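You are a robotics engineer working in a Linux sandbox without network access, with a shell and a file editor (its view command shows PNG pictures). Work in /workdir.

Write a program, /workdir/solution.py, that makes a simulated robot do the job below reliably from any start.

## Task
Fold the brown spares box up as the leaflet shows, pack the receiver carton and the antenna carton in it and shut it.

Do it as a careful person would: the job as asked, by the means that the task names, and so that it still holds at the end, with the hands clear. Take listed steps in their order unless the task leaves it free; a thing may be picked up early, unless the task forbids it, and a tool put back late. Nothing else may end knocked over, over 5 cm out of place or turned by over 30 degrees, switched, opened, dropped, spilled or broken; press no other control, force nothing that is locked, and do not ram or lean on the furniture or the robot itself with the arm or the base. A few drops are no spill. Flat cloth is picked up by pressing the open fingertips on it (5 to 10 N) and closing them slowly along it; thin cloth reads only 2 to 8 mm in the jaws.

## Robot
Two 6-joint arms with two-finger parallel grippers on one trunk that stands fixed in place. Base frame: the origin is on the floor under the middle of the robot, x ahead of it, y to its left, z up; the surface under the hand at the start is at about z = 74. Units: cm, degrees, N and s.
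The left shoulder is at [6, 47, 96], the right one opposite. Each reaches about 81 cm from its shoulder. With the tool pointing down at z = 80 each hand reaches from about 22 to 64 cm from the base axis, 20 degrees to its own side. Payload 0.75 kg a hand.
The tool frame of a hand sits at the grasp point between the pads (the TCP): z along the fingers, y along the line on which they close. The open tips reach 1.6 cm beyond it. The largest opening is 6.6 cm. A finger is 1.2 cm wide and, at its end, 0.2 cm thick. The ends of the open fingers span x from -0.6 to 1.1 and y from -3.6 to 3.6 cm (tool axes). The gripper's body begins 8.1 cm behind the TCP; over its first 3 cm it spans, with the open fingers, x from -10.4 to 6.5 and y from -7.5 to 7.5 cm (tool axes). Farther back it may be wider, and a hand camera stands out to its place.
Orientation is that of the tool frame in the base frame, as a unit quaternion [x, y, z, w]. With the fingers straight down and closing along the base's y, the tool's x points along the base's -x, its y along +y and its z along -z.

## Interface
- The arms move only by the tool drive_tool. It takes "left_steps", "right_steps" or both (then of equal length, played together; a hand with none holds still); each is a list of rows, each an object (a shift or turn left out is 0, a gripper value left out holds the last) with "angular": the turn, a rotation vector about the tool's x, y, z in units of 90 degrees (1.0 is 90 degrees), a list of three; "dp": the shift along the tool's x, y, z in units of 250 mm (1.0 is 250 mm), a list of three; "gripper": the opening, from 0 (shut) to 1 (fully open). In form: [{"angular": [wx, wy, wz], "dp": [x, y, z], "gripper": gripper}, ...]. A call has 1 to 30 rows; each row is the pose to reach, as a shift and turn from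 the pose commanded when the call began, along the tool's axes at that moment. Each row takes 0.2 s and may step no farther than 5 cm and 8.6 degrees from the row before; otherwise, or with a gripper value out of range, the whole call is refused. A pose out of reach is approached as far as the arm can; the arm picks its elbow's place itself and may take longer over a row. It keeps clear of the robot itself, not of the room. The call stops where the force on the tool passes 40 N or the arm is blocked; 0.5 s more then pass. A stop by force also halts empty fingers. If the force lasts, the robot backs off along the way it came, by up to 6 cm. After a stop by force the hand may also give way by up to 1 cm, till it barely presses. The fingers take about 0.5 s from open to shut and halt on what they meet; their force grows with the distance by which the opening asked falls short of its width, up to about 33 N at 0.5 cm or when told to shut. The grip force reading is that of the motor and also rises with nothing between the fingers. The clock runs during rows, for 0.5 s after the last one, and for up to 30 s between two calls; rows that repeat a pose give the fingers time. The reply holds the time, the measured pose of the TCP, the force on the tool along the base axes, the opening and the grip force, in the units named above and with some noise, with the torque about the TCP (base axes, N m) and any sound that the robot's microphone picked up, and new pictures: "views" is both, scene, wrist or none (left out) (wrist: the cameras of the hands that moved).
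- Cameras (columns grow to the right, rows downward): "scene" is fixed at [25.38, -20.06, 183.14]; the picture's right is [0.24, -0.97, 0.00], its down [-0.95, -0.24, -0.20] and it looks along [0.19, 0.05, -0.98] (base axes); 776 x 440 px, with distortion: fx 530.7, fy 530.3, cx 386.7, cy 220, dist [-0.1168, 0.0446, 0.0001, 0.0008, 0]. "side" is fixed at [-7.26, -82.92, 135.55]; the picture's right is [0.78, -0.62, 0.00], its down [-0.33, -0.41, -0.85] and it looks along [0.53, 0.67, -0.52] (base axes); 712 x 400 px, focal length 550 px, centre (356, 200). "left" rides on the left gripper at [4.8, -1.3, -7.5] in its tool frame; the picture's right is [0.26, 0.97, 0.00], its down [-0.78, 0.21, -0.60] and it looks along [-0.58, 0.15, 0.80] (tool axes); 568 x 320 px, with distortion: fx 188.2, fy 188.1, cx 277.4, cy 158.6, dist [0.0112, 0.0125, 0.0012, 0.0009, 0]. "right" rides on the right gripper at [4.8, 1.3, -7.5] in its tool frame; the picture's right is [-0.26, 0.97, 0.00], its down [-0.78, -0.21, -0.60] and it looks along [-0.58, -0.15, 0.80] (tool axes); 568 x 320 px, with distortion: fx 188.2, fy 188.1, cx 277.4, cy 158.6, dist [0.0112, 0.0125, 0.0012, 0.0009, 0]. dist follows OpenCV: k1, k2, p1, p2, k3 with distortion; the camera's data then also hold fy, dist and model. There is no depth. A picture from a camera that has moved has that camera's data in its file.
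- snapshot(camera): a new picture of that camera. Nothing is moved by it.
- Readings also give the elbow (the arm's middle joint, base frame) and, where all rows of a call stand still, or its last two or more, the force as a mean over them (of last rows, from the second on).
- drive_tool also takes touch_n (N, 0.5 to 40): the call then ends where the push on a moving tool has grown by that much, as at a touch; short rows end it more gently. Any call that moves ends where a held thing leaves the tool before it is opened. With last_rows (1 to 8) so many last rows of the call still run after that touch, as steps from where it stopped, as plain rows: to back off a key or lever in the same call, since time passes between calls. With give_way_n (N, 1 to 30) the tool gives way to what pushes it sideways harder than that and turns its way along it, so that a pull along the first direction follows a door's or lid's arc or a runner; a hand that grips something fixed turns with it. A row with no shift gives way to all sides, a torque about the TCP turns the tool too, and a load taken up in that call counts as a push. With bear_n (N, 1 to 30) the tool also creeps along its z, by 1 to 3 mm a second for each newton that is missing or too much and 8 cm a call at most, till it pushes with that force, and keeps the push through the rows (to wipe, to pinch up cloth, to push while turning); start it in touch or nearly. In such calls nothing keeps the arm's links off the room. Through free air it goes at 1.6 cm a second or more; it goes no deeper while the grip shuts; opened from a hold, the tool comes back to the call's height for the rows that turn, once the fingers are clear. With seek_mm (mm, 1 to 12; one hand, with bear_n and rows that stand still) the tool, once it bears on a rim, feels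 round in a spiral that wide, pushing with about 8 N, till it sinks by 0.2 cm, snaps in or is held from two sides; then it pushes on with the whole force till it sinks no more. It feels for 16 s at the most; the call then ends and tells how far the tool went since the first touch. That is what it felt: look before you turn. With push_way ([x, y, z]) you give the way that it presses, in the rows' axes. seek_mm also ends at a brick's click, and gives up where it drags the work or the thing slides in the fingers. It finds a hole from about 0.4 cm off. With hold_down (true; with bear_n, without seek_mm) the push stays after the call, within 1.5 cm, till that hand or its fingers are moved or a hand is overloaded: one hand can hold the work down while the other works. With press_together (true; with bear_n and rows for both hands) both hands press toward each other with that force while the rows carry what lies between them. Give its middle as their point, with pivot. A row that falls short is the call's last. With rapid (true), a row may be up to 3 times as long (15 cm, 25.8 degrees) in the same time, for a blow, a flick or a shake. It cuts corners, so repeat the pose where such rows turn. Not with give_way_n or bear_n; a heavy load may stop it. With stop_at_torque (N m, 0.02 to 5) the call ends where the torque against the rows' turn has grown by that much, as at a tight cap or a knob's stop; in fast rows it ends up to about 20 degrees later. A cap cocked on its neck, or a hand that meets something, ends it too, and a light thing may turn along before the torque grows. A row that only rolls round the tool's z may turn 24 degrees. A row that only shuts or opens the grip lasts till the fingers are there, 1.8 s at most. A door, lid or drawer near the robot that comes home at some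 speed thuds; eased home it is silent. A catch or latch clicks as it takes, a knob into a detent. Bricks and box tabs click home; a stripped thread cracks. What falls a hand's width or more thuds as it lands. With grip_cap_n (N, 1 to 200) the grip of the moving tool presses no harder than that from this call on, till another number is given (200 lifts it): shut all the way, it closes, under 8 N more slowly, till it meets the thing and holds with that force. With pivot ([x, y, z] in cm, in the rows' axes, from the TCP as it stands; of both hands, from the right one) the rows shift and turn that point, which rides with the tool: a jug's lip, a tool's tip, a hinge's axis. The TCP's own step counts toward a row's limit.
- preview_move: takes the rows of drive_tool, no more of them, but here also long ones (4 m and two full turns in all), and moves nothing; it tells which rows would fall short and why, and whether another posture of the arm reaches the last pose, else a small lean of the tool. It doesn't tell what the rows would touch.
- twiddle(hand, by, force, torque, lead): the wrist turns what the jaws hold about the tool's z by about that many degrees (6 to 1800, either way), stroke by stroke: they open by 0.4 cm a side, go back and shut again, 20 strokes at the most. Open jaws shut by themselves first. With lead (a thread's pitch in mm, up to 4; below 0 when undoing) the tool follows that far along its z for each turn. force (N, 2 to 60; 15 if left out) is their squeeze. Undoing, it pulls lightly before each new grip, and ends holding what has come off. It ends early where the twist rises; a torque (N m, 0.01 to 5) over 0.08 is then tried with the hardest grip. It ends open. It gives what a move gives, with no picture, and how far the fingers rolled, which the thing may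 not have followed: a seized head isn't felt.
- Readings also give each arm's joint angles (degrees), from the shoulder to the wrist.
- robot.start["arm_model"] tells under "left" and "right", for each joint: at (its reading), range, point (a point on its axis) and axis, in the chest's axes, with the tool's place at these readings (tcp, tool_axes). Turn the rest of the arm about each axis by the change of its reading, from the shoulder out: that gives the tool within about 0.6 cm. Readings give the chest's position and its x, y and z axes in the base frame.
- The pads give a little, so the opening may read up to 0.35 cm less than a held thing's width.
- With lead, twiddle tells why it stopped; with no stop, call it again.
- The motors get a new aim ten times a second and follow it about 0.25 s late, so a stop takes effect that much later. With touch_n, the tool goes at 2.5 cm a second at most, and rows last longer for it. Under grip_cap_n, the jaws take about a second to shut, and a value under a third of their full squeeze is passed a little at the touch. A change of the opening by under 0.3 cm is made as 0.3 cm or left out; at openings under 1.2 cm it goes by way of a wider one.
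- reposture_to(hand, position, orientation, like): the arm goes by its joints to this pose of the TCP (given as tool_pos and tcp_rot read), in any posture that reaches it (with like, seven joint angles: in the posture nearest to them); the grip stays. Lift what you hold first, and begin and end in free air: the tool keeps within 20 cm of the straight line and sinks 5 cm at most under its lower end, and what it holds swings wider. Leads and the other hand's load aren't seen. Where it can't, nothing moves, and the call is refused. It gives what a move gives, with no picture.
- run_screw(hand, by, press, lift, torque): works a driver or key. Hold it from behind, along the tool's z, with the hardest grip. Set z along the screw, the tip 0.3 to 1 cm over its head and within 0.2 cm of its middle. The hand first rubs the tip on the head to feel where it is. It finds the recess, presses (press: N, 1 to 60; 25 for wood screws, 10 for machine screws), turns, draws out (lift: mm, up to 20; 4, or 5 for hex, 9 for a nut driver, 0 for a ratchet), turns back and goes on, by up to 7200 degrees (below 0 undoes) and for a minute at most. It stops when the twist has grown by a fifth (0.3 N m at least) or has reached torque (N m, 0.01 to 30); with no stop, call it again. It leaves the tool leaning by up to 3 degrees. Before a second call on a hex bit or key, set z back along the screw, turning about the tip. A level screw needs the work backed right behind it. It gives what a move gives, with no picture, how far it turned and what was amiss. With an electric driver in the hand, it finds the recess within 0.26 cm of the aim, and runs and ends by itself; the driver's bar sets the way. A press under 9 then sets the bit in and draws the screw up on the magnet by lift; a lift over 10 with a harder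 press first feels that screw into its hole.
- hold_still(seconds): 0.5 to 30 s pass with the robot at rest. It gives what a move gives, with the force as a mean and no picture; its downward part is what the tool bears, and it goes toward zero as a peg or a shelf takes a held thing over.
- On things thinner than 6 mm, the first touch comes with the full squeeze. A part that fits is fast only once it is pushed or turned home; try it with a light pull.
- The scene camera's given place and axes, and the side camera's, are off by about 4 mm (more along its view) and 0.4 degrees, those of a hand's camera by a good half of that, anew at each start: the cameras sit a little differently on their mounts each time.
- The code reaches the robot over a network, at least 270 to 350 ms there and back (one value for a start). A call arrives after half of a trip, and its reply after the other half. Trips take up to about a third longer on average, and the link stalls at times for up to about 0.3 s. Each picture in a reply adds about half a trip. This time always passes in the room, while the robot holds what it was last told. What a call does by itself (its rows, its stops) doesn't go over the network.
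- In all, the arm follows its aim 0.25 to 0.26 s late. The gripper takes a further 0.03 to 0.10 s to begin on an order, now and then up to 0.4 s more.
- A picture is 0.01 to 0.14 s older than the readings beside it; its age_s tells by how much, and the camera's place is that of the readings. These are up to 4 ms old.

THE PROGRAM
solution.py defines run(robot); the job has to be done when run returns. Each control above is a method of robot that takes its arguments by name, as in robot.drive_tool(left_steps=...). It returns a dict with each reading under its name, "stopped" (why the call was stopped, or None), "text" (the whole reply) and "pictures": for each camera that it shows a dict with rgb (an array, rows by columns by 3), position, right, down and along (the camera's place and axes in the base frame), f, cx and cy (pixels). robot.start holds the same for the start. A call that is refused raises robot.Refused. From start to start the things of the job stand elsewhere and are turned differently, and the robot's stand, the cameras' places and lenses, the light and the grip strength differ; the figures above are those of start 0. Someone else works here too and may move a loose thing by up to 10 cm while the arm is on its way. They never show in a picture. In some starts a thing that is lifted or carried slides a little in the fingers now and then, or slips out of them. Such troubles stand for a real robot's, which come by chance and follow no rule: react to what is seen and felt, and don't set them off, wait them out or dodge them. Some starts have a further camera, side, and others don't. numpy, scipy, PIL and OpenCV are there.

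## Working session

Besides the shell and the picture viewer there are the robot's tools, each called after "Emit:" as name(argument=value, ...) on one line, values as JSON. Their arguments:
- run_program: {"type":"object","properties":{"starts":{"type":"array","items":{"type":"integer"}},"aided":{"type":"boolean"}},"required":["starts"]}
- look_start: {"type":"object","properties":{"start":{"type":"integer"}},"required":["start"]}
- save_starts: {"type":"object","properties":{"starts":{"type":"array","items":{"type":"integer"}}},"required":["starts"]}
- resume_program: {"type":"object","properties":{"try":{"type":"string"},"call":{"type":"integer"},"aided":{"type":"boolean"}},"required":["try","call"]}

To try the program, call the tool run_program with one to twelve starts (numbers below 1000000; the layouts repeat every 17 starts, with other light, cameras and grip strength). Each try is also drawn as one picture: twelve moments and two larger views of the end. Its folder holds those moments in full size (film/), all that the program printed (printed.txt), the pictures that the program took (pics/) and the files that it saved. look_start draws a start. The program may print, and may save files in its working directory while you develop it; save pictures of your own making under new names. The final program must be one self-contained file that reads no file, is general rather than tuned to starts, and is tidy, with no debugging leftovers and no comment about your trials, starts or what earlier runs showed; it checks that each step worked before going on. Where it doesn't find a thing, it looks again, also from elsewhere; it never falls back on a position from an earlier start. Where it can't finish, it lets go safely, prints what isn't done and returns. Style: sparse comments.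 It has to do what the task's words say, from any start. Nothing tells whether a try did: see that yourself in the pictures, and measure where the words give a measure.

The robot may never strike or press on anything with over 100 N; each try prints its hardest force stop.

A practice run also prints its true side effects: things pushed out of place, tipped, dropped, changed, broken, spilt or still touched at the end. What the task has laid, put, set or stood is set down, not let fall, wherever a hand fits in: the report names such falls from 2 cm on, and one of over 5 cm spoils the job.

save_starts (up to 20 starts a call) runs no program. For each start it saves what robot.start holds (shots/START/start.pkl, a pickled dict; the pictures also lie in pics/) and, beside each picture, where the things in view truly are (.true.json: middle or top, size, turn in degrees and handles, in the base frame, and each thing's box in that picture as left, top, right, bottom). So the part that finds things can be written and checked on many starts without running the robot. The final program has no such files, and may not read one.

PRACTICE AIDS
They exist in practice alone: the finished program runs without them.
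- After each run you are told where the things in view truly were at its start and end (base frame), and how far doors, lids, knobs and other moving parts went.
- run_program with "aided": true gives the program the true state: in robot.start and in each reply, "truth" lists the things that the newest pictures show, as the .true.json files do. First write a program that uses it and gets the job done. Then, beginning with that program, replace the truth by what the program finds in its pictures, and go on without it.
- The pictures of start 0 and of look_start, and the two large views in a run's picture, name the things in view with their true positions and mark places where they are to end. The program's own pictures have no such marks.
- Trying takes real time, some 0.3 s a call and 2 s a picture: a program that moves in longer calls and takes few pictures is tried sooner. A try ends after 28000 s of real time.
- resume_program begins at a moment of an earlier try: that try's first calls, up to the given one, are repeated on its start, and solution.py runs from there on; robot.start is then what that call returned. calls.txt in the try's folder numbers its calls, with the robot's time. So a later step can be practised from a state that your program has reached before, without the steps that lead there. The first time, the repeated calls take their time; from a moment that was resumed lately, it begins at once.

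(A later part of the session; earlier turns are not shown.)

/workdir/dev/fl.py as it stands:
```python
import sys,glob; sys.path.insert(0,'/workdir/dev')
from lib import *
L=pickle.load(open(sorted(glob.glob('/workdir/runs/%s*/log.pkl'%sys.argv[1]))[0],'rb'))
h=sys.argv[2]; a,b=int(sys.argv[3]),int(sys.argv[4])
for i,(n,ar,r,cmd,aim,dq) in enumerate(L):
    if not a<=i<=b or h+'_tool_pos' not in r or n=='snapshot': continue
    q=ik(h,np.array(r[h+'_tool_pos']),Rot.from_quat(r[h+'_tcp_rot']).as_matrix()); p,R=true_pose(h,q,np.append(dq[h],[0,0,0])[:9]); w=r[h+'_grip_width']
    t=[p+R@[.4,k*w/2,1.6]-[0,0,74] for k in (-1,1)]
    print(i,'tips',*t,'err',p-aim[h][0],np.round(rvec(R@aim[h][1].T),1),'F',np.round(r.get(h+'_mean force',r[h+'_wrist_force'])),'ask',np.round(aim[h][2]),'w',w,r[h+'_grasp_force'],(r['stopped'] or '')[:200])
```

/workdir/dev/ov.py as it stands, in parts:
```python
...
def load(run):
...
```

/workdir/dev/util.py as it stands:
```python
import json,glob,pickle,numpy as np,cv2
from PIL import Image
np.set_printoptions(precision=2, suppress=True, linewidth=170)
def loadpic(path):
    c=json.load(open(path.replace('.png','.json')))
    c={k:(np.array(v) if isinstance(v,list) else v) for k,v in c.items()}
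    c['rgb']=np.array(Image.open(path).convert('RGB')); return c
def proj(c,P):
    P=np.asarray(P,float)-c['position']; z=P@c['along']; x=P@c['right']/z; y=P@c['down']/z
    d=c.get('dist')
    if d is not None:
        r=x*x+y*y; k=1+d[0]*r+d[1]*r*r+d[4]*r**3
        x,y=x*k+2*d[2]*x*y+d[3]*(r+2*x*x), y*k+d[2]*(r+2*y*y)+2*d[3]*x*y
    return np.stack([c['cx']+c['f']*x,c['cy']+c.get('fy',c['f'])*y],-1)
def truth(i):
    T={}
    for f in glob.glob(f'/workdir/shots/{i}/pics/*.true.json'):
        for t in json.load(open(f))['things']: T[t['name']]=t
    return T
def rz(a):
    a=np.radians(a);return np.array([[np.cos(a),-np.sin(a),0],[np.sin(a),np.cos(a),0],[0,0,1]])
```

Emit:
run_program(starts=[38,19,20,24], aided=true)

```text
start 38: the program ran to its end; ended at 1883 s after 781 calls; force stops 1, the hardest at 40 N; side effects: none; picture: runs/066_start38/film.png
truly, at the start (base frame, cm): brown spares box middle [47.3, -31.6, 74.2], turned 166.0 degrees; receiver carton middle [34.9, 8.1, 74.8], turned -129.0 degrees; brown spares box inside top [47.2, -31.7, 74.3], turned 166.0 degrees; antenna carton middle [45.0, 4.9, 74.8], turned 84.0 degrees; brown spares box right side middle [36.6, -28.8, 74.1], turned to -0.0 degrees (shut 90.0, open 0.0); brown spares box back wall middle [44.4, -42.7, 74.2], turned to 0.0 degrees (shut 90.0, open 0.0); brown spares box right back ear middle [33.8, -39.7, 74.1], turned to 0.0 degrees (shut 90.0, open 0.0); brown spares box right front ear middle [39.4, -17.9, 74.2], turned to -0.0 degrees (shut 90.0, open 0.0); brown spares box left side middle [58.0, -34.3, 74.1], turned to -0.0 degrees (shut 90.0, open 0.0); grey cell spacer middle [54.0, 28.5, 75.0], turned -90.0 degrees; brown spares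 box left back ear middle [55.1, -45.2, 74.1], turned to 0.0 degrees (shut 90.0, open 0.0); brown spares box inner wall middle [51.7, -14.3, 74.1], turned to 0.0 degrees (shut 90.0, open 0.0); brown spares box front wall middle [50.2, -20.4, 74.1], turned to -0.0 degrees (shut 90.0, open 0.0); brown spares box lid middle [41.7, -53.4, 74.2], turned to -0.0 degrees (shut 90.0, open 0.0); brown spares box right lid wing middle [32.0, -51.2, 74.2], turned to 0.0 degrees (shut 90.0, open 0.0); brown spares box wall top middle [51.0, -17.3, 74.1], turned to 0.0 degrees (shut 90.0, open 0.0)
truly, at the end (base frame, cm): brown spares box middle [39.7, 19.2, 74.1], turned 176.0 degrees; receiver carton middle [38.6, 14.8, 75.1], turned -5.0 degrees; brown spares box inside top [39.7, 19.0, 74.3], turned 176.0 degrees; antenna carton middle [39.0, 21.5, 75.1], turned 176.0 degrees; brown spares box wall top middle [40.4, 27.5, 79.8], turned to 91.7 degrees (shut 90.0, open 0.0); brown spares box right front ear middle [35.1, 27.9, 77.0], turned to 89.6 degrees (shut 90.0, open 0.0); brown spares box front wall middle [40.4, 27.9, 77.0], turned to 89.5 degrees (shut 90.0, open 0.0); brown spares box inner wall middle [40.3, 27.1, 77.0], turned to 87.5 degrees (shut 90.0, open 0.0); brown spares box lid flap middle [40.3, 26.7, 77.0], turned to 86.1 degrees (shut 90.0, open 0.0); brown spares box right side middle [31.6, 19.8, 77.0], turned to 89.5 degrees (shut 90.0, open 0.0); brown spares box right lid wing middle [32.0, 19.3, 77.4], turned to 90.1 degrees (shut 90.0, open 0.0); brown spares box left front ear middle [45.6, 27.1, 77.0], turned to 89.6 degrees (shut 90.0, open 0.0); brown spares box lid middle [39.7, 18.5, 79.6], turned to 93.7 degrees (shut 90.0, open 0.0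); cell holder middle [56.0, 47.0, 79.4], turned -90.0 degrees; brown spares box left lid wing middle [47.4, 18.2, 77.4], turned to 90.5 degrees (shut 90.0, open 0.0); brown spares box left side middle [47.9, 18.6, 77.0], turned to 89.6 degrees (shut 90.0, open 0.0)
truly, parts that move: brown spares box right side turns from 90 (shut) to 0 (open) degrees: -0 at the start, -0 to 136.6 on the way, 89.5 at the end; brown spares box back wall turns from 90 (shut) to 0 (open) degrees: 0 at the start, -0.1 to 90.5 on the way, 87.9 at the end; brown spares box right back ear turns from 90 (shut) to 0 (open) degrees: 0 at the start, -3.9 to 171.5 on the way, 89.5 at the end; brown spares box right front ear turns from 90 (shut) to 0 (open) degrees: -0 at the start, -3.9 to 147.6 on the way, 89.6 at the end; brown spares box left side turns from 90 (shut) to 0 (open) degrees: -0 at the start, -0.2 to 134.9 on the way, 89.6 at the end; brown spares box left back ear turns from 90 (shut) to 0 (open) degrees: 0 at the start, -1.1 to 161.3 on the way, 89.5 at the end; brown spares box inner wall turns from 90 (shut) to 0 (open) degrees: 0 at the start, 0 to 111.1 on the way, 87.5 at the end; brown spares box front wall turns from 90 (shut) to 0 (open) degrees: -0 at the start, -0.2 to 90.5 on the way, 89.5 at the end
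Trouble (put the receiver carton aside): the receiver carton is not in the jaws
Trouble (fold the far side up): the card slipped out of the pinch
Trouble (fold the front ears in): stopped in row 6 (left hand): the force on the tool passed its limit at 40 N (the readings are from after the stop); the commanded pose is now the measured one

start 19: the program ran to its end; ended at 1625 s after 695 calls; force stops 0; side effects: none; picture: runs/066_start19/film.png
truly, at the start (base frame, cm): brown spares box middle [47.4, -14.1, 74.1], turned -164.0 degrees; receiver carton middle [35.0, 14.5, 74.8], turned 133.0 degrees; brown spares box inside top [47.5, -14.3, 74.3], turned -164.0 degrees; antenna carton middle [45.8, 18.1, 74.8], turned -105.0 degrees; brown spares box inner wall middle [42.4, 3.0, 74.1], turned to -0.0 degrees (shut 90.0, open 0.0); brown spares box right side middle [36.8, -17.2, 74.1], turned to -0.0 degrees (shut 90.0, open 0.0); brown spares box wall top middle [43.3, 0.0, 74.1], turned to -0.0 degrees (shut 90.0, open 0.0); brown spares box right front ear middle [33.7, -6.4, 74.1], turned to -0.0 degrees (shut 90.0, open 0.0); brown spares box front wall middle [44.2, -3.1, 74.1], turned to -0.0 degrees (shut 90.0, open 0.0); brown spares box right back ear middle [40.0, -28.0, 74.1], turned to 0.0 degrees (shut 90.0, open 0.0); brown spares box left front ear middle [54.8, -0.3, 74.1], turned to -0.0 degrees (shut 90.0, open 0.0); brown spares box back wall middle [50.6, -25.2, 74.1], turned to -0.0 degrees (shut 90.0, open 0.0); brown spares box left side middle [58.0, -11.1, 74.1], turned to -0.0 degrees (shut 90.0, open 0.0); brown spares box right lid wing middle [44.2, -38.9, 74.1], turned to 0.0 degrees (shut 90.0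, open 0.0); brown spares box left back ear middle [61.1, -21.9, 74.1], turned to 0.0 degrees (shut 90.0, open 0.0); brown spares box lid middle [53.7, -35.8, 74.1], turned to 0.0 degrees (shut 90.0, open 0.0)
truly, at the end (base frame, cm): brown spares box middle [39.7, 8.9, 74.1], turned -180.0 degrees; receiver carton middle [39.4, 5.7, 75.1], turned -179.0 degrees; brown spares box inside top [39.7, 8.8, 74.3], turned -180.0 degrees; antenna carton middle [39.5, 11.5, 75.1], turned 0.0 degrees; brown spares box wall top middle [39.7, 17.3, 79.9], turned to 90.2 degrees (shut 90.0, open 0.0); brown spares box right front ear middle [34.4, 17.3, 77.0], turned to 89.6 degrees (shut 90.0, open 0.0); brown spares box front wall middle [39.7, 17.6, 77.0], turned to 89.5 degrees (shut 90.0, open 0.0); brown spares box inner wall middle [39.7, 16.9, 77.0], turned to 89.1 degrees (shut 90.0, open 0.0); brown spares box lid flap middle [39.7, 16.5, 77.2], turned to 86.7 degrees (shut 90.0, open 0.0); grey cell spacer middle [54.0, 38.5, 75.0], turned -90.0 degrees; brown spares box left front ear middle [44.9, 17.3, 77.0], turned to 89.6 degrees (shut 90.0, open 0.0); cell holder middle [56.0, 57.0, 79.4], turned -90.0 degrees; brown spares box right side middle [31.5, 8.9, 77.0], turned to 89.4 degrees (shut 90.0, open 0.0); brown spares box right lid wing middle [31.9, 8.5, 77.5], turned to 88.7 degrees (shut 90.0, open 0.0); brown spares box lid middle [39.7, 8.2, 79.7], turned to 93.1 degrees (shut 90.0, open 0.0); blue pack lid middle [62.7, 38.5, 75.7], turned -90.0 degrees
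truly, parts that move: brown spares box inner wall turns from 90 (shut) to 0 (open) degrees: -0 at the start, -0 to 106.3 on the way, 89.1 at the end; brown spares box right side turns from 90 (shut) to 0 (open) degrees: -0 at the start, -0 to 134.9 on the way, 89.4 at the end; brown spares box wall top turns from 90 (shut) to 0 (open) degrees: -0 at the start, -0.1 to 97 on the way, 90.2 at the end; brown spares box right front ear turns from 90 (shut) to 0 (open) degrees: -0 at the start, -1.2 to 147.6 on the way, 89.6 at the end; brown spares box front wall turns from 90 (shut) to 0 (open) degrees: -0 at the start, -0.2 to 90.5 on the way, 89.5 at the end; brown spares box right back ear turns from 90 (shut) to 0 (open) degrees: 0 at the start, -1.2 to 163.5 on the way, 89.5 at the end; brown spares box left front ear turns from 90 (shut) to 0 (open) degrees: -0 at the start, -0.1 to 143.9 on the way, 89.6 at the end; brown spares box back wall turns from 90 (shut) to 0 (open) degrees: -0 at the start, -0.4 to 90.4 on the way, 87.8 at the end

start 20: the program ran to its end; ended at 1624 s after 697 calls; force stops 0; side effects: none; picture: runs/066_start20/film.png
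truly, at the start (base frame, cm): brown spares box middle [37.5, -23.3, 74.1], turned 169.0 degrees; receiver carton middle [28.2, 14.7, 74.8], turned -81.0 degrees; brown spares box inside top [37.5, -23.5, 74.3], turned 169.0 degrees; antenna carton middle [43.1, 16.7, 74.8], turned -75.0 degrees; brown spares box right front ear middle [28.8, -10.2, 74.1], turned to -0.0 degrees (shut 90.0, open 0.0); brown spares box right side middle [26.7, -21.3, 74.1], turned to -0.0 degrees (shut 90.0, open 0.0); brown spares box front wall middle [39.7, -12.0, 74.1], turned to -0.0 degrees (shut 90.0, open 0.0); brown spares box wall top middle [40.3, -8.9, 74.1], turned to -0.0 degrees (shut 90.0, open 0.0); brown spares box inner wall middle [40.9, -5.8, 74.1], turned to -0.0 degrees (shut 90.0, open 0.0); brown spares box right back ear middle [24.6, -32.4, 74.1], turned to 0.0 degrees (shut 90.0, open 0.0); brown spares box left front ear middle [50.4, -14.3, 74.1], turned to -0.0 degrees (shut 90.0, open 0.0); brown spares box left side middle [48.4, -25.4, 74.1], turned to -0.0 degrees (shut 90.0, open 0.0); brown spares box back wall middle [35.4, -34.7, 74.1], turned to -0.0 degrees (shut 90.0, open 0.0); brown spares box left back ear middle [46.2, -36.5, 74.1], turned to 0.0 degrees (shut 90.0, open 0.0); box leaflet middle [66.0, -17.5, 87.3], turned -90.0 degrees; brown spares box right lid wing middle [23.5, -44.0, 74.1], turned to 0.0 degrees (shut 90.0, open 0.0)
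truly, at the end (base frame, cm): brown spares box middle [39.6, 8.9, 74.1], turned 174.0 degrees; receiver carton middle [38.6, 5.7, 75.1], turned -6.0 degrees; brown spares box inside top [39.6, 8.7, 74.3], turned 174.0 degrees; antenna carton middle [39.3, 11.8, 75.1], turned -6.0 degrees; grey cell spacer middle [49.0, 33.5, 75.0], turned -90.0 degrees; brown spares box wall top middle [40.5, 17.2, 79.9], turned to 89.7 degrees (shut 90.0, open 0.0); cell holder middle [51.0, 52.0, 79.4], turned -90.0 degrees; brown spares box right front ear middle [35.3, 17.8, 77.0], turned to 89.6 degrees (shut 90.0, open 0.0); brown spares box front wall middle [40.6, 17.5, 77.0], turned to 89.5 degrees (shut 90.0, open 0.0); brown spares box inner wall middle [40.5, 16.8, 77.0], turned to 89.6 degrees (shut 90.0, open 0.0); brown spares box lid flap middle [40.4, 16.4, 76.9], turned to 85.6 degrees (shut 90.0, open 0.0); brown spares box left front ear middle [45.7, 16.6, 77.0], turned to 89.6 degrees (shut 90.0, open 0.0); blue pack lid middle [57.7, 33.5, 75.7], turned -90.0 degrees; lithium cell middle [48.5, 68.7, 77.9], turned 90.0 degrees; brown spares box right side middle [31.5, 9.8, 77.0], turned to 89.6 degrees (shut 90.0, open 0.0); gold thumb nut middle [59.2, 45.8, 74.6], turned -90.0 degrees
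truly, parts that move: brown spares box right front ear turns from 90 (shut) to 0 (open) degrees: -0 at the start, -1.5 to 148.9 on the way, 89.6 at the end; brown spares box right side turns from 90 (shut) to 0 (open) degrees: -0 at the start, -0 to 135.1 on the way, 89.6 at the end; brown spares box front wall turns from 90 (shut) to 0 (open) degrees: -0 at the start, -0.2 to 90.5 on the way, 89.5 at the end; brown spares box wall top turns from 90 (shut) to 0 (open) degrees: -0 at the start, -0.2 to 97.9 on the way, 89.7 at the end; brown spares box inner wall turns from 90 (shut) to 0 (open) degrees: -0 at the start, -0.1 to 107.5 on the way, 89.6 at the end; brown spares box right back ear turns from 90 (shut) to 0 (open) degrees: 0 at the start, -1.5 to 166.7 on the way, 89.5 at the end; brown spares box left front ear turns from 90 (shut) to 0 (open) degrees: -0 at the start, -1.2 to 144.5 on the way, 89.6 at the end; brown spares box left side turns from 90 (shut) to 0 (open) degrees: -0 at the start, -0 to 134.5 on the way, 89.6 at the end

start 24: the program ran to its end; ended at 1626 s after 698 calls; force stops 0; side effects: none; picture: runs/066_start24/film.png
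truly, at the start (base frame, cm): brown spares box middle [46.0, -11.4, 74.1], turned -175.0 degrees; receiver carton middle [38.5, 20.7, 74.8], turned -95.0 degrees; brown spares box inside top [46.1, -11.5, 74.3], turned -175.0 degrees; antenna carton middle [50.5, 18.5, 74.8], turned 127.0 degrees; brown spares box right front ear middle [34.1, -1.1, 74.1], turned to -0.0 degrees (shut 90.0, open 0.0); brown spares box right side middle [35.1, -12.3, 74.1], turned to -0.0 degrees (shut 90.0, open 0.0); brown spares box inner wall middle [44.5, 6.4, 74.1], turned to -0.0 degrees (shut 90.0, open 0.0); brown spares box wall top middle [44.8, 3.3, 74.1], turned to -0.0 degrees (shut 90.0, open 0.0); brown spares box front wall middle [45.1, 0.1, 74.1], turned to -0.0 degrees (shut 90.0, open 0.0); brown spares box right back ear middle [36.1, -23.5, 74.1], turned to 0.0 degrees (shut 90.0, open 0.0); brown spares box back wall middle [47.0, -22.9, 74.1], turned to -0.0 degrees (shut 90.0, open 0.0); brown spares box left front ear middle [56.0, 0.8, 74.1], turned to -0.0 degrees (shut 90.0, open 0.0); brown spares box left side middle [57.0, -10.4, 74.1], turned to -0.0 degrees (shut 90.0, open 0.0); brown spares box right lid wing middle [38.1, -35.0, 74.1], turned to 0.0 degrees (shut 90.0, open 0.0); grey cell spacer middle [54.0, 38.5, 75.0], turned -90.0 degrees
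truly, at the end (base frame, cm): brown spares box middle [39.1, 8.9, 74.1], turned 179.0 degrees; receiver carton middle [38.7, 5.5, 75.1], turned -1.0 degrees; brown spares box inside top [39.1, 8.7, 74.3], turned 179.0 degrees; antenna carton middle [38.7, 11.5, 75.1], turned 179.0 degrees; brown spares box wall top middle [39.3, 17.2, 79.9], turned to 87.1 degrees (shut 90.0, open 0.0); brown spares box right front ear middle [34.1, 17.3, 77.0], turned to 89.6 degrees (shut 90.0, open 0.0); brown spares box front wall middle [39.3, 17.6, 77.0], turned to 89.5 degrees (shut 90.0, open 0.0); brown spares box inner wall middle [39.3, 16.8, 77.1], turned to 92.2 degrees (shut 90.0, open 0.0); brown spares box lid flap middle [39.3, 16.4, 76.9], turned to 85.9 degrees (shut 90.0, open 0.0); grey cell spacer middle [54.0, 38.5, 75.0], turned -90.0 degrees; brown spares box left front ear middle [44.5, 17.1, 77.0], turned to 89.6 degrees (shut 90.0, open 0.0); cell holder middle [56.0, 57.0, 79.4], turned -90.0 degrees; brown spares box right side middle [30.9, 9.1, 77.0], turned to 89.9 degrees (shut 90.0, open 0.0); brown spares box right lid wing middle [31.4, 8.6, 77.3], turned to 90.3 degrees (shut 90.0, open 0.0); brown spares box lid middle [39.1, 8.2, 79.6], turned to 94.0 degrees (shut 90.0, open 0.0); blue pack lid middle [62.7, 38.5, 75.7], turned -90.0 degrees
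truly, parts that move: brown spares box right front ear turns from 90 (shut) to 0 (open) degrees: -0 at the start, -4.6 to 149.8 on the way, 89.6 at the end; brown spares box right side turns from 90 (shut) to 0 (open) degrees: -0 at the start, -0 to 137 on the way, 89.9 at the end; brown spares box inner wall turns from 90 (shut) to 0 (open) degrees: -0 at the start, -0 to 105.8 on the way, 92.2 at the end; brown spares box wall top turns from 90 (shut) to 0 (open) degrees: -0 at the start, -0.2 to 87.1 on the way, 87.1 at the end; brown spares box front wall turns from 90 (shut) to 0 (open) degrees: -0 at the start, -0.2 to 90.5 on the way, 89.5 at the end; brown spares box right back ear turns from 90 (shut) to 0 (open) degrees: 0 at the start, -4.6 to 165.2 on the way, 89.5 at the end; brown spares box back wall turns from 90 (shut) to 0 (open) degrees: -0 at the start, -0.2 to 90.4 on the way, 87.9 at the end; brown spares box left front ear turns from 90 (shut) to 0 (open) degrees: -0 at the start, -0.1 to 144.9 on the way, 89.6 at the end
```

```bash
cd /workdir; python3 dev/brief.py 066_start38 | cut -c1-210
```

```text
#### /workdir/runs/066_start38
== [0] find the blank
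[3] look 0.63 (47.3,-31.6,166) d(0.4,0.2,1) 
== [3] learn the arms' errors
[25] look 0.66 (47.3,-31.6,166) d(0.4,0.1,1) 
calibrated [219, 110, 77, 79, 104, 87, 126, 161, 75] 0.92 [-0.54 -0.05 -0.08  1.98  1.    0.15  0.4   0.15  0.09] [ 0.4   0.14 -0.1  -1.82 -1.42  1.42 -0.57  0.16  0.08]
  edge 23.0 dense [-0.02 -0.02  0.  ]
[26] calibrated 
== [26] put the receiver carton aside
[27] scene receiver 35.0 8.2 51 0.85
[30] hover receiver 34.5 7.5 51 0.82 ([34.9, 8.1, 74.8], 51.0)
!! [36] the receiver carton is not in the jaws
[37] 
[43] look 0.66 (47.3,-31.6,166) 
  believed {}
[44] scene receiver 38.0 16.2 51 0.84
[47] hover receiver 37.5 15.2 51 0.82 ([37.8, 15.8, 74.8], 50.0)
== [62] put the antenna carton aside
[64] scene antenna 45.2 5.0 84 0.76
[73] scene antenna 43.8 7.5 84 0.75
[76] hover antenna 43.5 6.8 84 0.71 ([43.7, 7.3, 74.8], 83.0)
== [91] lay the blank square
[93] look 0.68 (47.3,-31.6,166) 
[105] look 0.90 (34.2,-8.4,176) 
== [105] learn the arms' errors
[146] look 0.90 (34.2,-8.4,176) 
calibrated [186, 79, 113, 87, 77, 71, 70, 44, 96, 27, 46, 84, 56, 81, 92, 79, 89, 98, 123] 0.92 [-0.3  -0.11  0.03  2.    0.85  0.27  0.5   0.29  0.03] [ 0.5   0.36  0.02 -1.74 -1.54  1.45 -
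  edge 22.75 dense [ 0.06 -0.02  0.  ]
[147] calibrated 
== [147] fold the far side up
  torque [ 0.63  0.45  0.56  0.43 -0.01 -0.15]
163 rolled -0.03 -0.09 0.07 5.46 0.1 5.42 0.1 (34.5,-8.1,176) d(-0.5,-0.4,0) 
!! [165] the card slipped out of the pinch
[166] (34.5,-8.1,176) d(-0.5,-0.4,0) 
[171] look 0.90 (34.5,-8.1,176) 
  believed {}
  torque [ 0.93 -0.53]
188 rolled 0.02 0.18 0.18 6.34 9.2 6.32 9.5, 6.3 9.4, 6.26 8.6, 6.19 7.7, 6.13 5.3, 5.98 5.9, 5.82 5.8 SF=46
[192] look 0.64 (33.6,-8.3,176) 
[205] mid [-0.68 0.3 0.05] SF=97
[211] over [0.04 0.1 0.14] SF=135
[217] look 0.85 SF:80 (33.6,-8.5,176) 
== [217] fold the near side up
[228] look 0.77 (38.5,-7.5,174) 
[247] look 0.81 (39.3,-7.5,180) 
[250] hover (1, 0) SF=78
  torque [ 0.55 -0.02 -0.75]
266 rolled 0.1 0.1 0.17 6.09 8.9 6.09 9.8, 6.05 10.1, 6.03 9.9, 5.98 8.4, 5.92 6.9, 5.88 5.3, 5.78 6.9 SN=46
[271] look 0.72 (39.9,-7.4,179) 
[284] mid [ 0.88 -0.23 -0.26] SN=92
[290] over [-0.23 0.06 0.01] SN=137 ENf=-4 ENb=-4
[296] look 0.86 SN:74 (39.8,-7.1,180) 
== [296] start the inner wall
[307] look 0.82 (38.4,1.0,181) 
[309] hover (0, -1) SN=79
  torque [ 0.69 -0.62]
324 rolled 0.12 0.01 0.05 6.09 9.5 6.07 9.0, 6.03 9.7, 6.01 9.6, 5.98 8.5, 5.94 7.1, 5.88 5.7, 5.8 7.5 top=11 inn=36
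[328] look 0.74 inn=15
== [328] fold the back ears in
[340] ear [-0.1 -0.05 0.02] (38.7,0.3,181) d(-0.3,0.4,0) SN=75 ENb=151
[346] ear [ 0.29 0. -0.04] (38.7,0.3,181) d(-0.3,0.4,0) SF=76 ENb=82 EFb=145
[352] look 0.71 ENb:79 EFb:79 (38.7,0.3,181) 
== [352] fold the front ears in
!! [361] stopped in row 6 (left hand): the force on the tool passed its limit at 40 N (the readings are from after the stop)
[362] (39.8,-0.2,179) d(-1.2,0.5,-1) SN=68 EFb=79
[372] look 0.68 (40.0,-1.4,180) 
  believed {'SF': 80, 'SN': 70, 'inn': 0, 'ENb': 79, 'EFb': 79}
[384] ear [-0.16 0.09 -0.11] SN=76 ENf=148
[390] ear [ 0.22 0.08 -0.01] SF=77 ENf=81 EFf=142
[395] look 0.84 ENf:79 EFf:79 (40.2,-1.6,180) 
== [395] roll the front wall over
[407] up SF=75 ENf=85 EFf=85 fro=77 top=9 inn=29
[410] rest (40.6,-1.5,180) d(-0.4,-0.1,0) ENf=81 EFf=77 fro=37 inn=18
[414] above [-0.33 4.26 7.61] (40.6,-1.5,180) d(-0.4,-0.1,0) 
[417] braced [-0.52 4.25 4.09] 2.35 0.0 (40.6,-1.5,180) d(-0.4,-0.1,0) SN=92 SF=92 ENf=88 ENb=84 EFf=88 fro=32
[420] up (40.6,-1.5,180) d(-0.4,-0.1,0) ENf=90 EFf=90 fro=90 top=5 inn=22
[427] rolled [-4.3 0.19 0.55] 4.14 1.1 (40.6,-1.5,180) d(-0.4,-0.1,0) top=69 inn=70
  left the tool
  left the tool
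[436] shut 0.82 [-3.83 -8.38 1.85] 32.9 ENb=82 EFb=77 inn=110
[444] landed [ 4.71 -8.09 6.32] [-3.94 -8.49 1.95] (40.6,-1.3,180) d(-0.4,-0.3,0) t1 
  [446] NOTE ['heard: click, click']
[447] pressed [ 4.65 -7.89 5.99] [2.7, 4.9, 18.4] [-3.97 -8.47 1.44] [1.7, -3.2, 12.9] 10.0 (40.6,-1.3,180) d(-0.4,-0.3,0) top=94 inn=87
[456] open 5.0 [-3.9 -6.98 1.69] 0.1 (40.6,-1.2,180) d(-0.4,-0.4,0) top=92
[459] look 0.91 fro:90 (40.6,-1.2,180) 
== [459] square the back ears
[471] ear [ 0.12 0.19 -0.32] ENb=172
[477] ear [ 0.28 -0.18 -0.08] ENb=94 EFb=161
[483] look 0.91 ENb:89 EFb:89 (40.6,-1.2,180) 
== [483] start the flap
[495] look 0.96 (34.5,8.0,183) 
[497] hover (0, -1) EFb=89
  torque [ 0.82 -0.43]
512 rolled -0.06 0.1 0.16 5.46 9.1 5.44 9.6, 5.4 8.8, 5.35 9.5, 5.29 8.1, 5.25 6.9, 5.17 8.3, 5.08 6.7 fla=48
[516] look 0.90 fla=21
== [516] fold the back wall up
[527] up 88 bac=89 lid=12 fla=27
[539] look 0.90 fla=22
== [539] fold the far wing in
  torque [ 0.41 -0.47]
557 rolled -0.16 0.06 0.19 5.42 9.0 5.4 9.3, 5.35 8.5, 5.31 9.5, 5.27 7.3, 5.23 5.4, 5.04 5.0, 4.89 5.3 WF=45
[562] look 0.83 (34.4,8.3,181) 
[577] over [ 0.05 0.18 -0.19] WF=166
[584] look 0.90 WF:91 (34.5,8.1,181) 
== [584] fold the near wing in
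[596] look 0.87 (38.5,8.6,179) 
[599] hover (-1, 0) bac=2 lid=-2 WF=92
  torque [ 0.67 -0.38]
614 rolled 0.12 0.15 0.17 5.08 9.8 5.06 8.8, 5.04 7.9, 5.02 6.8, 4.98 6.1, 4.96 5.0, 4.89 8.6, 4.85 7.2 WN=45
[619] look 0.85 WN=20
[635] over [-0.22 -0.03 -0.08] WN=165
[643] look 0.89 WN:91 WN=92
== [643] fold the flap in
[658] over [-0.09 0.22 -0.1 ] fla=104
[667] look 0.90 fla=56
[667] flap 55 [108 198 96 18 0] 
== [667] pack the receiver carton
[669] hover receiver 31.5 53.0 0 0.85 ([30.8, 52.9, 74.8], 179.0)
[687] look 0.87 (39.1,9.0,180) 
  carton [0.36 2.64 0.  ] 0 0.7401942 (([0.56, 2.99, 1.1 ]), (-180.79999999999995), 0)
== [687] pack the antenna carton
[689] hover antenna 31.5 43.0 0 0.76 ([30.8, 43.0, 74.8], 0.0)
[707] look 0.86 (39.1,9.0,180) 
  carton [ 0.39 -3.35  0.  ] 0 0.6473387 (([ 0.59, -3.  ,  1.1 ]), (0.20000000000004547), 0)
== [707] shut the lid
[718] up bac=90 lid=14 fla=67
[720] rest fla=57
[723] up 
[725] bent lid=31
[731] watch 89 66 50 in by -55 lid=65 fla=47
[734] horn [-0.18 -7.72 6.44] fla=101
[737] in 0 [-0.13 -7.48 4.91] [-0.21 3.43 7.41] (39.5,9.8,181) d(-0.5,-0.5,2) lid=74 fla=108
[739] in 3 [-0.12 -7.56 4.83] [-0.25 3.39 7.37] (39.5,9.8,181) d(-0.5,-0.5,2) 
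[741] in 6 [-0.14 -7.61 4.76] [-0.27 3.35 7.32] (39.6,9.9,181) d(-0.6,-0.6,2) 
[743] in 9 [-0.13 -7.64 4.71] [-0.29 3.37 7.22] (39.6,9.8,181) d(-0.6,-0.5,2) lid=79 fla=106
[746] watch 83 90 0 in by -33 (39.2,20.3,180) d(0.1,-7.2,2) t13 ENb=90 lid=89
[748] watch 83 90 0 in by -34 (39.1,20.5,179) d(0.2,-7.3,3) t13 
[751] horn [-0.08 -7.03 6.74] (39.4,13.6,176) d(-0.5,-0.4,-0) t7 fla=104
[754] in 0 [-0.41 -7.47 5.3 ] [-0.42 3.64 7.35] (39.8,13.5,177) d(-0.9,-0.3,1) t2 fla=101
[756] in 3 [-0.38 -7.54 5.26] [-0.47 3.67 7.02] (39.8,13.5,178) d(-0.9,-0.3,2) t2 
[759] watch 83 86 0 in by -24 (39.7,24.1,177) d(0.1,-7.5,3) t13 fla=106
[761] watch 89 78 0 in by -59 (39.6,24.2,177) d(0.1,-5.5,2) t13 
[764] horn [-0.23 -7.32 6.52] (39.8,19.3,175) d(-0.5,-0.6,-0) t6 fla=104
[767] in 0 [-0.32 -7.55 5.22] [-0.52 3.73 6.87] (39.9,18.8,175) d(-0.7,-0.1,-0) fla=100
[770] watch 89 78 92 in by 36 lid=85 fla=92
[774] shut [ 0.27 -6.28 5.81] (39.8,19.2,176) d(-0.3,-0.4,-1) lid=93 fla=87
[781] watch 89 94 92 in by 107 
```

```bash
cd /workdir && for r in 19 20 24; do python3 dev/brief.py 066_start$r | grep -E 'torque|!!|NOTE|horn|in [0-9]|watch|shut|####' | cut -c1-170; done; python3 dev/fl.py 066_start38 left 352 361; python3 dev/fl.py 066_start38 right 148 165;  python3 dev/fl.py 066_start38 right 172 182
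```

```text
#### /workdir/runs/066_start19
  torque [ 0.76 -0.6 ]
  torque [ 0.83 -0.79]
  torque [ 0.35 -0.73]
[381] shut 0.83 [-4.01 -8.28 1.97] 29.2 (39.4,-0.2,180) d(-0.4,0.1,0) SN=88 SF=88 top=74 inn=106
  [391] NOTE ['heard: click, click']
  torque [ 0.77 -0.81]
  torque [ 0.55 -0.41]
  torque [ 0.8  -0.67]
== [651] shut the lid
[675] watch 89 66 50 in by -7 (39.5,8.7,180) d(-0.5,-0.1,-0) lid=63 fla=46
[678] horn [-0.25 -7.86 6.19] (39.6,8.8,180) d(-0.6,-0.2,-0) fla=98
[681] in 0 [-0.33 -7.46 4.99] [-0.06 3.37 7.28] (39.7,8.9,180) d(-0.7,-0.3,-0) lid=74 fla=108
[684] watch 89 82 92 in by 36 (39.7,8.9,180) d(-0.5,-0.0,-1) bac=88 lid=82 fla=94
[688] shut [ 0.18 -6.16 5.95] (39.7,8.9,180) d(-0.5,-0.0,-1) lid=92 fla=88
[695] watch 89 94 92 in by 114 (39.7,8.9,180) d(-0.4,-0.0,-0) 
#### /workdir/runs/066_start20
  torque [ 0.39 -0.71]
  torque [ 0.74 -0.83]
  torque [ 0.63 -0.71]
[374] shut 1.78 [-4.06 -7.79 2.14] 23.5 (39.8,0.4,174) d(-1.2,-0.1,-1) top=83 inn=84
  [384] NOTE ['heard: click, click']
  torque [ 0.52  0.38 -0.66]
  torque [ 0.49 -0.07 -0.64]
  torque [ 0.72  0.14 -0.76]
== [649] shut the lid
[673] watch 89 62 62 in by -56 (39.7,8.8,173) d(-1.2,-0.0,-1) lid=64
[676] horn [-0.22 -7.9 6.48] (39.8,9.2,173) d(-1.3,-0.5,-1) lid=62 fla=98
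[679] in 0 [-0.27 -7.48 5.18] [-0.23 3.33 7.56] (40.0,9.4,174) d(-1.4,-0.7,0) lid=71 fla=110
[681] in 3 [-0.25 -7.5 5.13] [-0.22 3.27 7.42] (40.0,9.4,174) d(-1.4,-0.7,0) lid=73
[683] in 6 [-0.2 -7.56 5.04] [-0.24 3.49 6.93] (40.0,9.4,174) d(-1.4,-0.7,0) bac=87 lid=82 fla=105
[686] watch 89 94 92 in by 125 (39.7,9.1,174) d(-1.0,-0.1,-1) lid=93
[690] shut [ 0.28 -6.35 5.6 ] (39.7,9.0,174) d(-1.0,-0.0,-1) fla=86
[697] watch 89 94 92 in by 172 (39.6,8.9,174) d(-1.0,-0.2,-1) 
#### /workdir/runs/066_start24
  torque [ 0.05 -1.03]
  torque [ 0.87 -0.49]
  torque [ 0.55 -0.72]
[381] shut 0.82 [-3.81 -8.3 1.74] 33.0 (39.9,0.1,179) d(-0.6,0.2,1) ENb=80 EFb=82 inn=105
  [391] NOTE ['heard: click, click']
  torque [ 0.54 -0.61]
  torque [ 0.53 -0.6 ]
  torque [ 0.62  0.58 -0.7 ]
== [652] shut the lid
[676] watch 89 66 50 in by -43 (39.0,8.9,179) d(-0.4,0.1,0) lid=63 fla=46
[679] horn [-0.11 -7.71 6.26] (39.1,9.0,178) d(-0.5,-0.0,-1) lid=65 fla=102
[682] in 0 [-0.12 -7.34 4.96] [-0.13 3.39 7.53] (39.2,9.1,179) d(-0.6,-0.1,0) lid=73 fla=109
[684] in 3 [-0.09 -7.36 4.93] [-0.08 3.61 7.13] (39.2,9.1,179) d(-0.6,-0.1,0) bac=87 lid=81 fla=106
[687] watch 89 86 92 in by 41 lid=85 fla=92
[691] shut [ 0.24 -6.1 5.78] lid=93 fla=87
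[698] watch 89 94 92 in by 161 
353 tips [27.46 41.63 26.2 ] [27.47 43.1  26.18] err [-0.14  0.38 -0.21] [-0.5 -0.1 -0.2] F [ 3. -1.  0.] ask [0. 0. 0.] w 1.47 0.0 
355 tips [27.46 41.64 26.17] [27.47 43.11 26.15] err [-0.14  0.39 -0.24] [-0.5 -0.1 -0.2] F [ 2. -1.  0.] ask [0. 0. 0.] w 1.47 0.1 
356 tips [27.45 41.64 26.17] [27.46 43.11 26.15] err [-0.15  0.39 -0.24] [-0.5 -0.1 -0.2] F [ 2. -1.  0.] ask [0. 0. 0.] w 1.47 0.1 
357 tips [27.44 41.65 26.17] [27.45 43.12 26.15] err [-0.16  0.4  -0.24] [-0.5 -0.1 -0.2] F [ 3. -1.  0.] ask [0. 0. 0.] w 1.47 0.1 
358 tips [27.44 41.65 26.16] [27.45 43.12 26.14] err [-0.16  0.4  -0.25] [-0.5 -0.1 -0.2] F [ 2. -1. -1.] ask [0. 0. 0.] w 1.47 0.1 
359 tips [28.86 18.19  6.32] [28.86 18.19  6.32] err [ 0.13 -0.03 -0.07] [0.5 0.1 0.6] F [1. 0. 2.] ask [0. 0. 0.] w 0.0 26.0 
360 tips [28.85 18.2   6.26] [28.85 18.2   6.26] err [ 0.12 -0.02 -0.13] [0.5 0.3 0.6] F [1. 0. 3.] ask [0. 0. 0.] w 0.0 25.6 
361 tips [27.6  13.95  1.67] [27.6  13.95  1.67] err [-0.03  0.19  0.57] [-0.3 -0.3 -1.3] F [-1. -2. -2.] ask [0. 0. 0.] w 0.0 0.2 stopped in row 6 (left hand): the force on the tool passed its limit at 40 N (the readings are from after the stop); the commanded pose is now the measured one
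148 tips [ 47.86 -13.4    6.47] [ 41.29 -12.96   6.83] err [ 0.04  0.08 -0.49] [-0.5  0.2  0.2] F [1. 1. 2.] ask [0. 0. 0.] w 6.59 0.1 
151 tips [ 47.52 -13.67   1.18] [ 40.96 -13.22   1.51] err [-0.29 -0.19  0.21] [-0.4  0.1  0.2] F [1. 1. 2.] ask [0. 0. 0.] w 6.59 0.0 
152 tips [ 47.42 -13.7    0.31] [ 40.86 -13.24   0.68] err [-0.38 -0.21 -0.25] [-0.5  0.4  0. ] F [-6. -5.  3.] ask [0. 0. 0.] w 6.59 0.1 
153 tips [ 47.79 -13.3    0.29] [ 41.27 -12.84   0.64] err [0.   0.17 0.63] [0.2 0.2 0. ] F [-9. -7. 10.] ask [0. 0. 0.] w 6.55 0.1 
154 tips [ 47.81 -13.31   0.27] [ 41.33 -12.89   0.58] err [ 0.04 -0.02 -0.06] [-0.4 -0.   0.4] F [ 1.  1. 23.] ask [  0.   0. -19.] w 6.51 0.1 
155 tips [ 47.81 -13.32   0.29] [ 41.29 -12.91   0.56] err [-0.02  0.02 -0.03] [-0.3  0.1  0.4] F [ 2.  3. 16.] ask [  0.   0. -19.] w 6.53 0.0 
156 tips [ 47.81 -13.32   0.3 ] [ 41.27 -12.91   0.48] err [-0.05  0.02 -0.08] [-0.2 -0.1  0.5] F [-0.  0. 14.] ask [  0.   0. -19.] w 6.55 0.1 
157 tips [ 47.8  -13.3    0.27] [ 41.29 -12.89   0.39] err [-0.05  0.05 -0.09] [-0.6 -0.   0.5] F [ 1.  2. 16.] ask [  0.   0. -19.] w 6.53 0.1 
158 tips [ 47.8  -13.3    0.29] [ 41.26 -12.9    0.32] err [-0.06  0.03 -0.06] [-0.1 -0.1  0.5] F [ 4.  4. 16.] ask [  0.   0. -19.] w 6.55 0.0 
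159 tips [ 47.8  -13.3    0.29] [ 41.26 -12.9    0.32] err [-0.05  0.03 -0.03] [-0.1  0.5  0.5] F [ 1.  2. 16.] ask [  0.   0. -19.] w 6.55 0.1 
160 tips [ 47.84 -13.33   0.37] [ 41.26 -12.89   0.32] err [-0.04  0.02 -0.02] [-0.2  0.3  0.2] F [ 4.  3. 17.] ask [  0.   0. -19.] w 6.59 0.1 
161 tips [ 46.73 -13.28   0.35] [ 41.29 -12.91   0.34] err [-0.42  0.03 -0.02] [-0.3  0.7  0.2] F [ 3. -1. 19.] ask [ -4.   0. -19.] w 5.46 0.1 
162 tips [ 46.65 -13.28   0.99] [ 41.28 -12.92   0.37] err [-0.06 -0.02  0.03] [0.2 0.2 0.2] F [ 7.  4. 16.] ask [ -4.   0. -19.] w 5.42 0.1 
164 tips [ 48.09 -13.3    1.85] [ 41.59 -12.84   1.04] err [0.28 0.07 0.09] [ 0.2 -0.3  0. ] F [-2. -1. -2.] ask [0. 0. 0.] w 6.57 0.0 
165 tips [ 48.49 -13.43   7.18] [ 41.93 -12.97   7.07] err [ 0.65 -0.06 -0.29] [ 0.3 -0.2  0.1] F [ 4.  2. -3.] ask [0. 0. 0.] w 6.57 0.2 
172 tips [ 48.5  -13.8    6.12] [ 41.97 -13.28   6.53] err [ 0.38 -0.63 -0.79] [-1.1  0.3 -0.4] F [1. 1. 2.] ask [0. 0. 0.] w 6.57 0.0 
175 tips [ 48.21 -13.17   0.78] [ 41.67 -12.68   1.18] err [ 0.1  -0.03 -0.13] [-0.2  0.2 -0.2] F [1. 1. 2.] ask [0. 0. 0.] w 6.57 0.0 
176 tips [ 48.08 -13.17   0.43] [ 41.54 -12.68   0.82] err [-0.04 -0.04 -0.09] [-0.   0.  -0.2] F [0. 0. 2.] ask [0. 0. 0.] w 6.57 0.0 
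177 tips [ 48.12 -13.13   0.02] [ 41.6  -12.64   0.4 ] err [ 0.01 -0.    0.41] [ 0.  -0.1 -0.2] F [-3. -3.  8.] ask [0. 0. 0.] w 6.55 0.0 
178 tips [ 48.14 -13.14   0.02] [ 41.59 -12.71   0.35] err [-0.01 -0.05 -0.02] [-0.  -0.5  0.3] F [-3. -3. 22.] ask [  0.   0. -19.] w 6.57 0.1 
179 tips [ 48.09 -13.15   0.05] [ 41.56 -12.71   0.32] err [-0.05  0.   -0.01] [ 0.4 -0.4  0.2] F [ 8.  7. 16.] ask [  0.   0. -19.] w 6.55 0.2 
180 tips [ 47.77 -13.19   0.05] [ 41.45 -12.74   0.33] err [-0.1  -0.04  0.03] [ 0.3 -0.3  0. ] F [ 9.  3. 15.] ask [ -4.   0. -19.] w 6.34 9.2 
181 tips [ 47.66 -13.18   0.71] [ 41.37 -12.75   0.35] err [-0.23 -0.04  0.02] [ 0.3 -0.1  0.2] F [10.  5. 15.] ask [ -4.   0. -19.] w 6.32 9.5 
182 tips [ 47.57 -13.2    1.38] [ 41.37 -12.79   0.36] err [-0.24 -0.06  0.01] [-0.1 -0.   0.2] F [ 9.  5. 15.] ask [ -4.   0. -19.] w 6.3 9.4 
```

```bash
cd /workdir && python3 dev/fl.py 066_start38 right 352 361; python3 - <<'E'
import pickle
L=pickle.load(open('/workdir/runs/066_start38/log.pkl','rb'))
print(L[361][2]['text'][:1500]); print([ (r['dp']) for r in L[361][1]['left_steps']])
E
python3 dev/fl.py 066_start38 left 378 384;  python3 dev/rep.py 066_start38 3 w352 w362 362 743 746 751
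```

```text
353 tips [ 38.88 -12.24   7.57] [ 38.89 -10.88   8.19] err [ 0.18 -0.34 -0.42] [-0.5  0.3 -0.4] F [1. 1. 3.] ask [0. 0. 0.] w 1.49 0.0 
355 tips [ 38.75 -11.92   0.89] [ 38.75 -10.57   1.53] err [ 0.05 -0.03 -0.09] [ 0.1  0.3 -0.2] F [-0. -1.  3.] ask [0. 0. 0.] w 1.49 0.0 
356 tips [ 38.85 -11.94   0.65] [ 38.84 -10.59   1.27] err [ 0.14 -0.05  0.06] [-0.1 -0.1 -0.1] F [ 0. -0.  3.] ask [0. 0. 0.] w 1.49 0.0 
357 tips [ 39.03 -11.57   0.41] [ 39.01 -10.24   1.05] err [0.3  0.29 0.72] [ 0.8 -0.5  0.1] F [-3. -3. 11.] ask [0. 0. 0.] w 1.47 0.1 
358 tips [ 39.05 -11.56   0.41] [ 39.04 -10.3    0.99] err [ 0.02 -0.03 -0.03] [-0.1 -0.2  0.2] F [ 5.  3. 16.] ask [  0.   0. -15.] w 1.39 0.0 
359 tips [ 39.05 -11.56   0.4 ] [ 39.04 -10.33   0.97] err [ 0.02 -0.04 -0.04] [-0.1 -0.1 -0. ] F [ 5.  2. 16.] ask [  0.   0. -15.] w 1.36 0.1 
360 tips [ 39.05 -11.56   0.4 ] [ 39.04 -10.33   0.97] err [ 0.02 -0.04 -0.04] [-0.1 -0.1 -0. ] F [ 4.  2. 17.] ask [  0.   0. -15.] w 1.36 0.1 
361 tips [ 39.59 -12.39   0.42] [ 39.6  -11.04   1.04] err [ 0.56 -0.81  0.  ] [-0.4 -0.1 -0.6] F [-1. -2.  4.] ask [  0.   0. -15.] w 1.49 0.0 stopped in row 6 (left hand): the force on the tool passed its limit at 40 N (the readings are from after the stop); the commanded pose is now the measured one
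clock: 874.1
left_tool_pos: [27.14, 14.67, 76.72]
left_tcp_rot: [0.703, 0.625, -0.285, 0.183]
left_wrist_force: [-0.7, -1.5, -2.0]
left_ft_torque: [-0.05, -0.02, -0.02]
left_grip_width: 0.0
left_grasp_force: 0.2
left_joint angles: [39.2, 28.5, 0.0, 127.6, 82.3, 36.2, -132.1]
left_elbow: [21.1, 34.6, 119.51]
right_tool_pos: [40.35, -12.35, 76.35]
right_tcp_rot: [0.002, 0.975, 0.222, -0.009]
right_wrist_force: [-0.9, -2.5, 3.8]
right_ft_torque: [-0.09, 0.01, 0.07]
right_grip_width: 1.49
right_grasp_force: 0.0
right_joint angles: [36.8, 37.2, 0.0, 99.7, 39.4, 34.3, 5.8]
right_elbow: [24.29, -33.31, 116.29]
left joints allow a turn about the tool's z of: [40.0, -300.0]
chest position: [0.0, 0.0, 95.99]
chest axes: [[1.0, 0.0, 0.0001], [0.0, 1.0, 0.0], [-0.0001, 0.0, 1.0]]
stops so far: 1, the hardest at 40 N
stopped in row 6 (left hand): the force on the tool passed its limit at 40 N (the readings are from after the stop); the commanded pose is now the measured one
[[-0.022331562253067, 0.017498086711718933, 0.04880337918996336], [-0.024506554487346056, 0.016980334945761667, 0.10513873887590643], [-0.026637093317991006, 0.016453994327092724, 0.16145126407436589], [-0.028728208950448773, 0.015931069550970924, 0.2177391936902517], [-0.0307847510471271, 0.015423714000794222, 0.2740012181763543], [-0.0307847510471271, 0.015423714000794222, 0.2740012181763543]]
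378 tips [27.58 42.49 26.84] [27.58 42.49 26.84] err [-0.04  0.53  0.44] [-1.  -0.7  1. ] F [ 1. -1. -1.] ask [0. 0. 0.] w 0.0 0.1 
379 tips [30.13 16.62  6.01] [30.13 16.62  6.01] err [-0.09  0.03 -0.38] [0.2 0.2 0.4] F [1. 0. 3.] ask [0. 0. 0.] w 0.0 0.1 
380 tips [30.12 16.61  5.96] [30.12 16.61  5.96] err [-0.1   0.02 -0.43] [0.2 0.3 0.5] F [1. 0. 3.] ask [0. 0. 0.] w 0.0 0.0 
381 tips [29.25 12.89  1.08] [29.25 12.89  1.08] err [ 0.19  0.72 -0.02] [ 0.4  0.2 -0.6] F [-6. 14. 12.] ask [0. 0. 0.] w 0.0 0.0 
382 tips [35.19  3.49  1.97] [35.19  3.49  1.97] err [ 0.15 -0.4  -0.06] [ 0.1 -0.3  0.2] F [-2.  4.  3.] ask [0. 0. 0.] w 0.0 0.0 
383 tips [34.51  3.26  1.72] [34.51  3.26  1.72] err [ 0.15 -0.09 -0.11] [ 0.1 -0.   0.5] F [ 3. -1.  1.] ask [0. 0. 0.] w 0.0 0.1 
```

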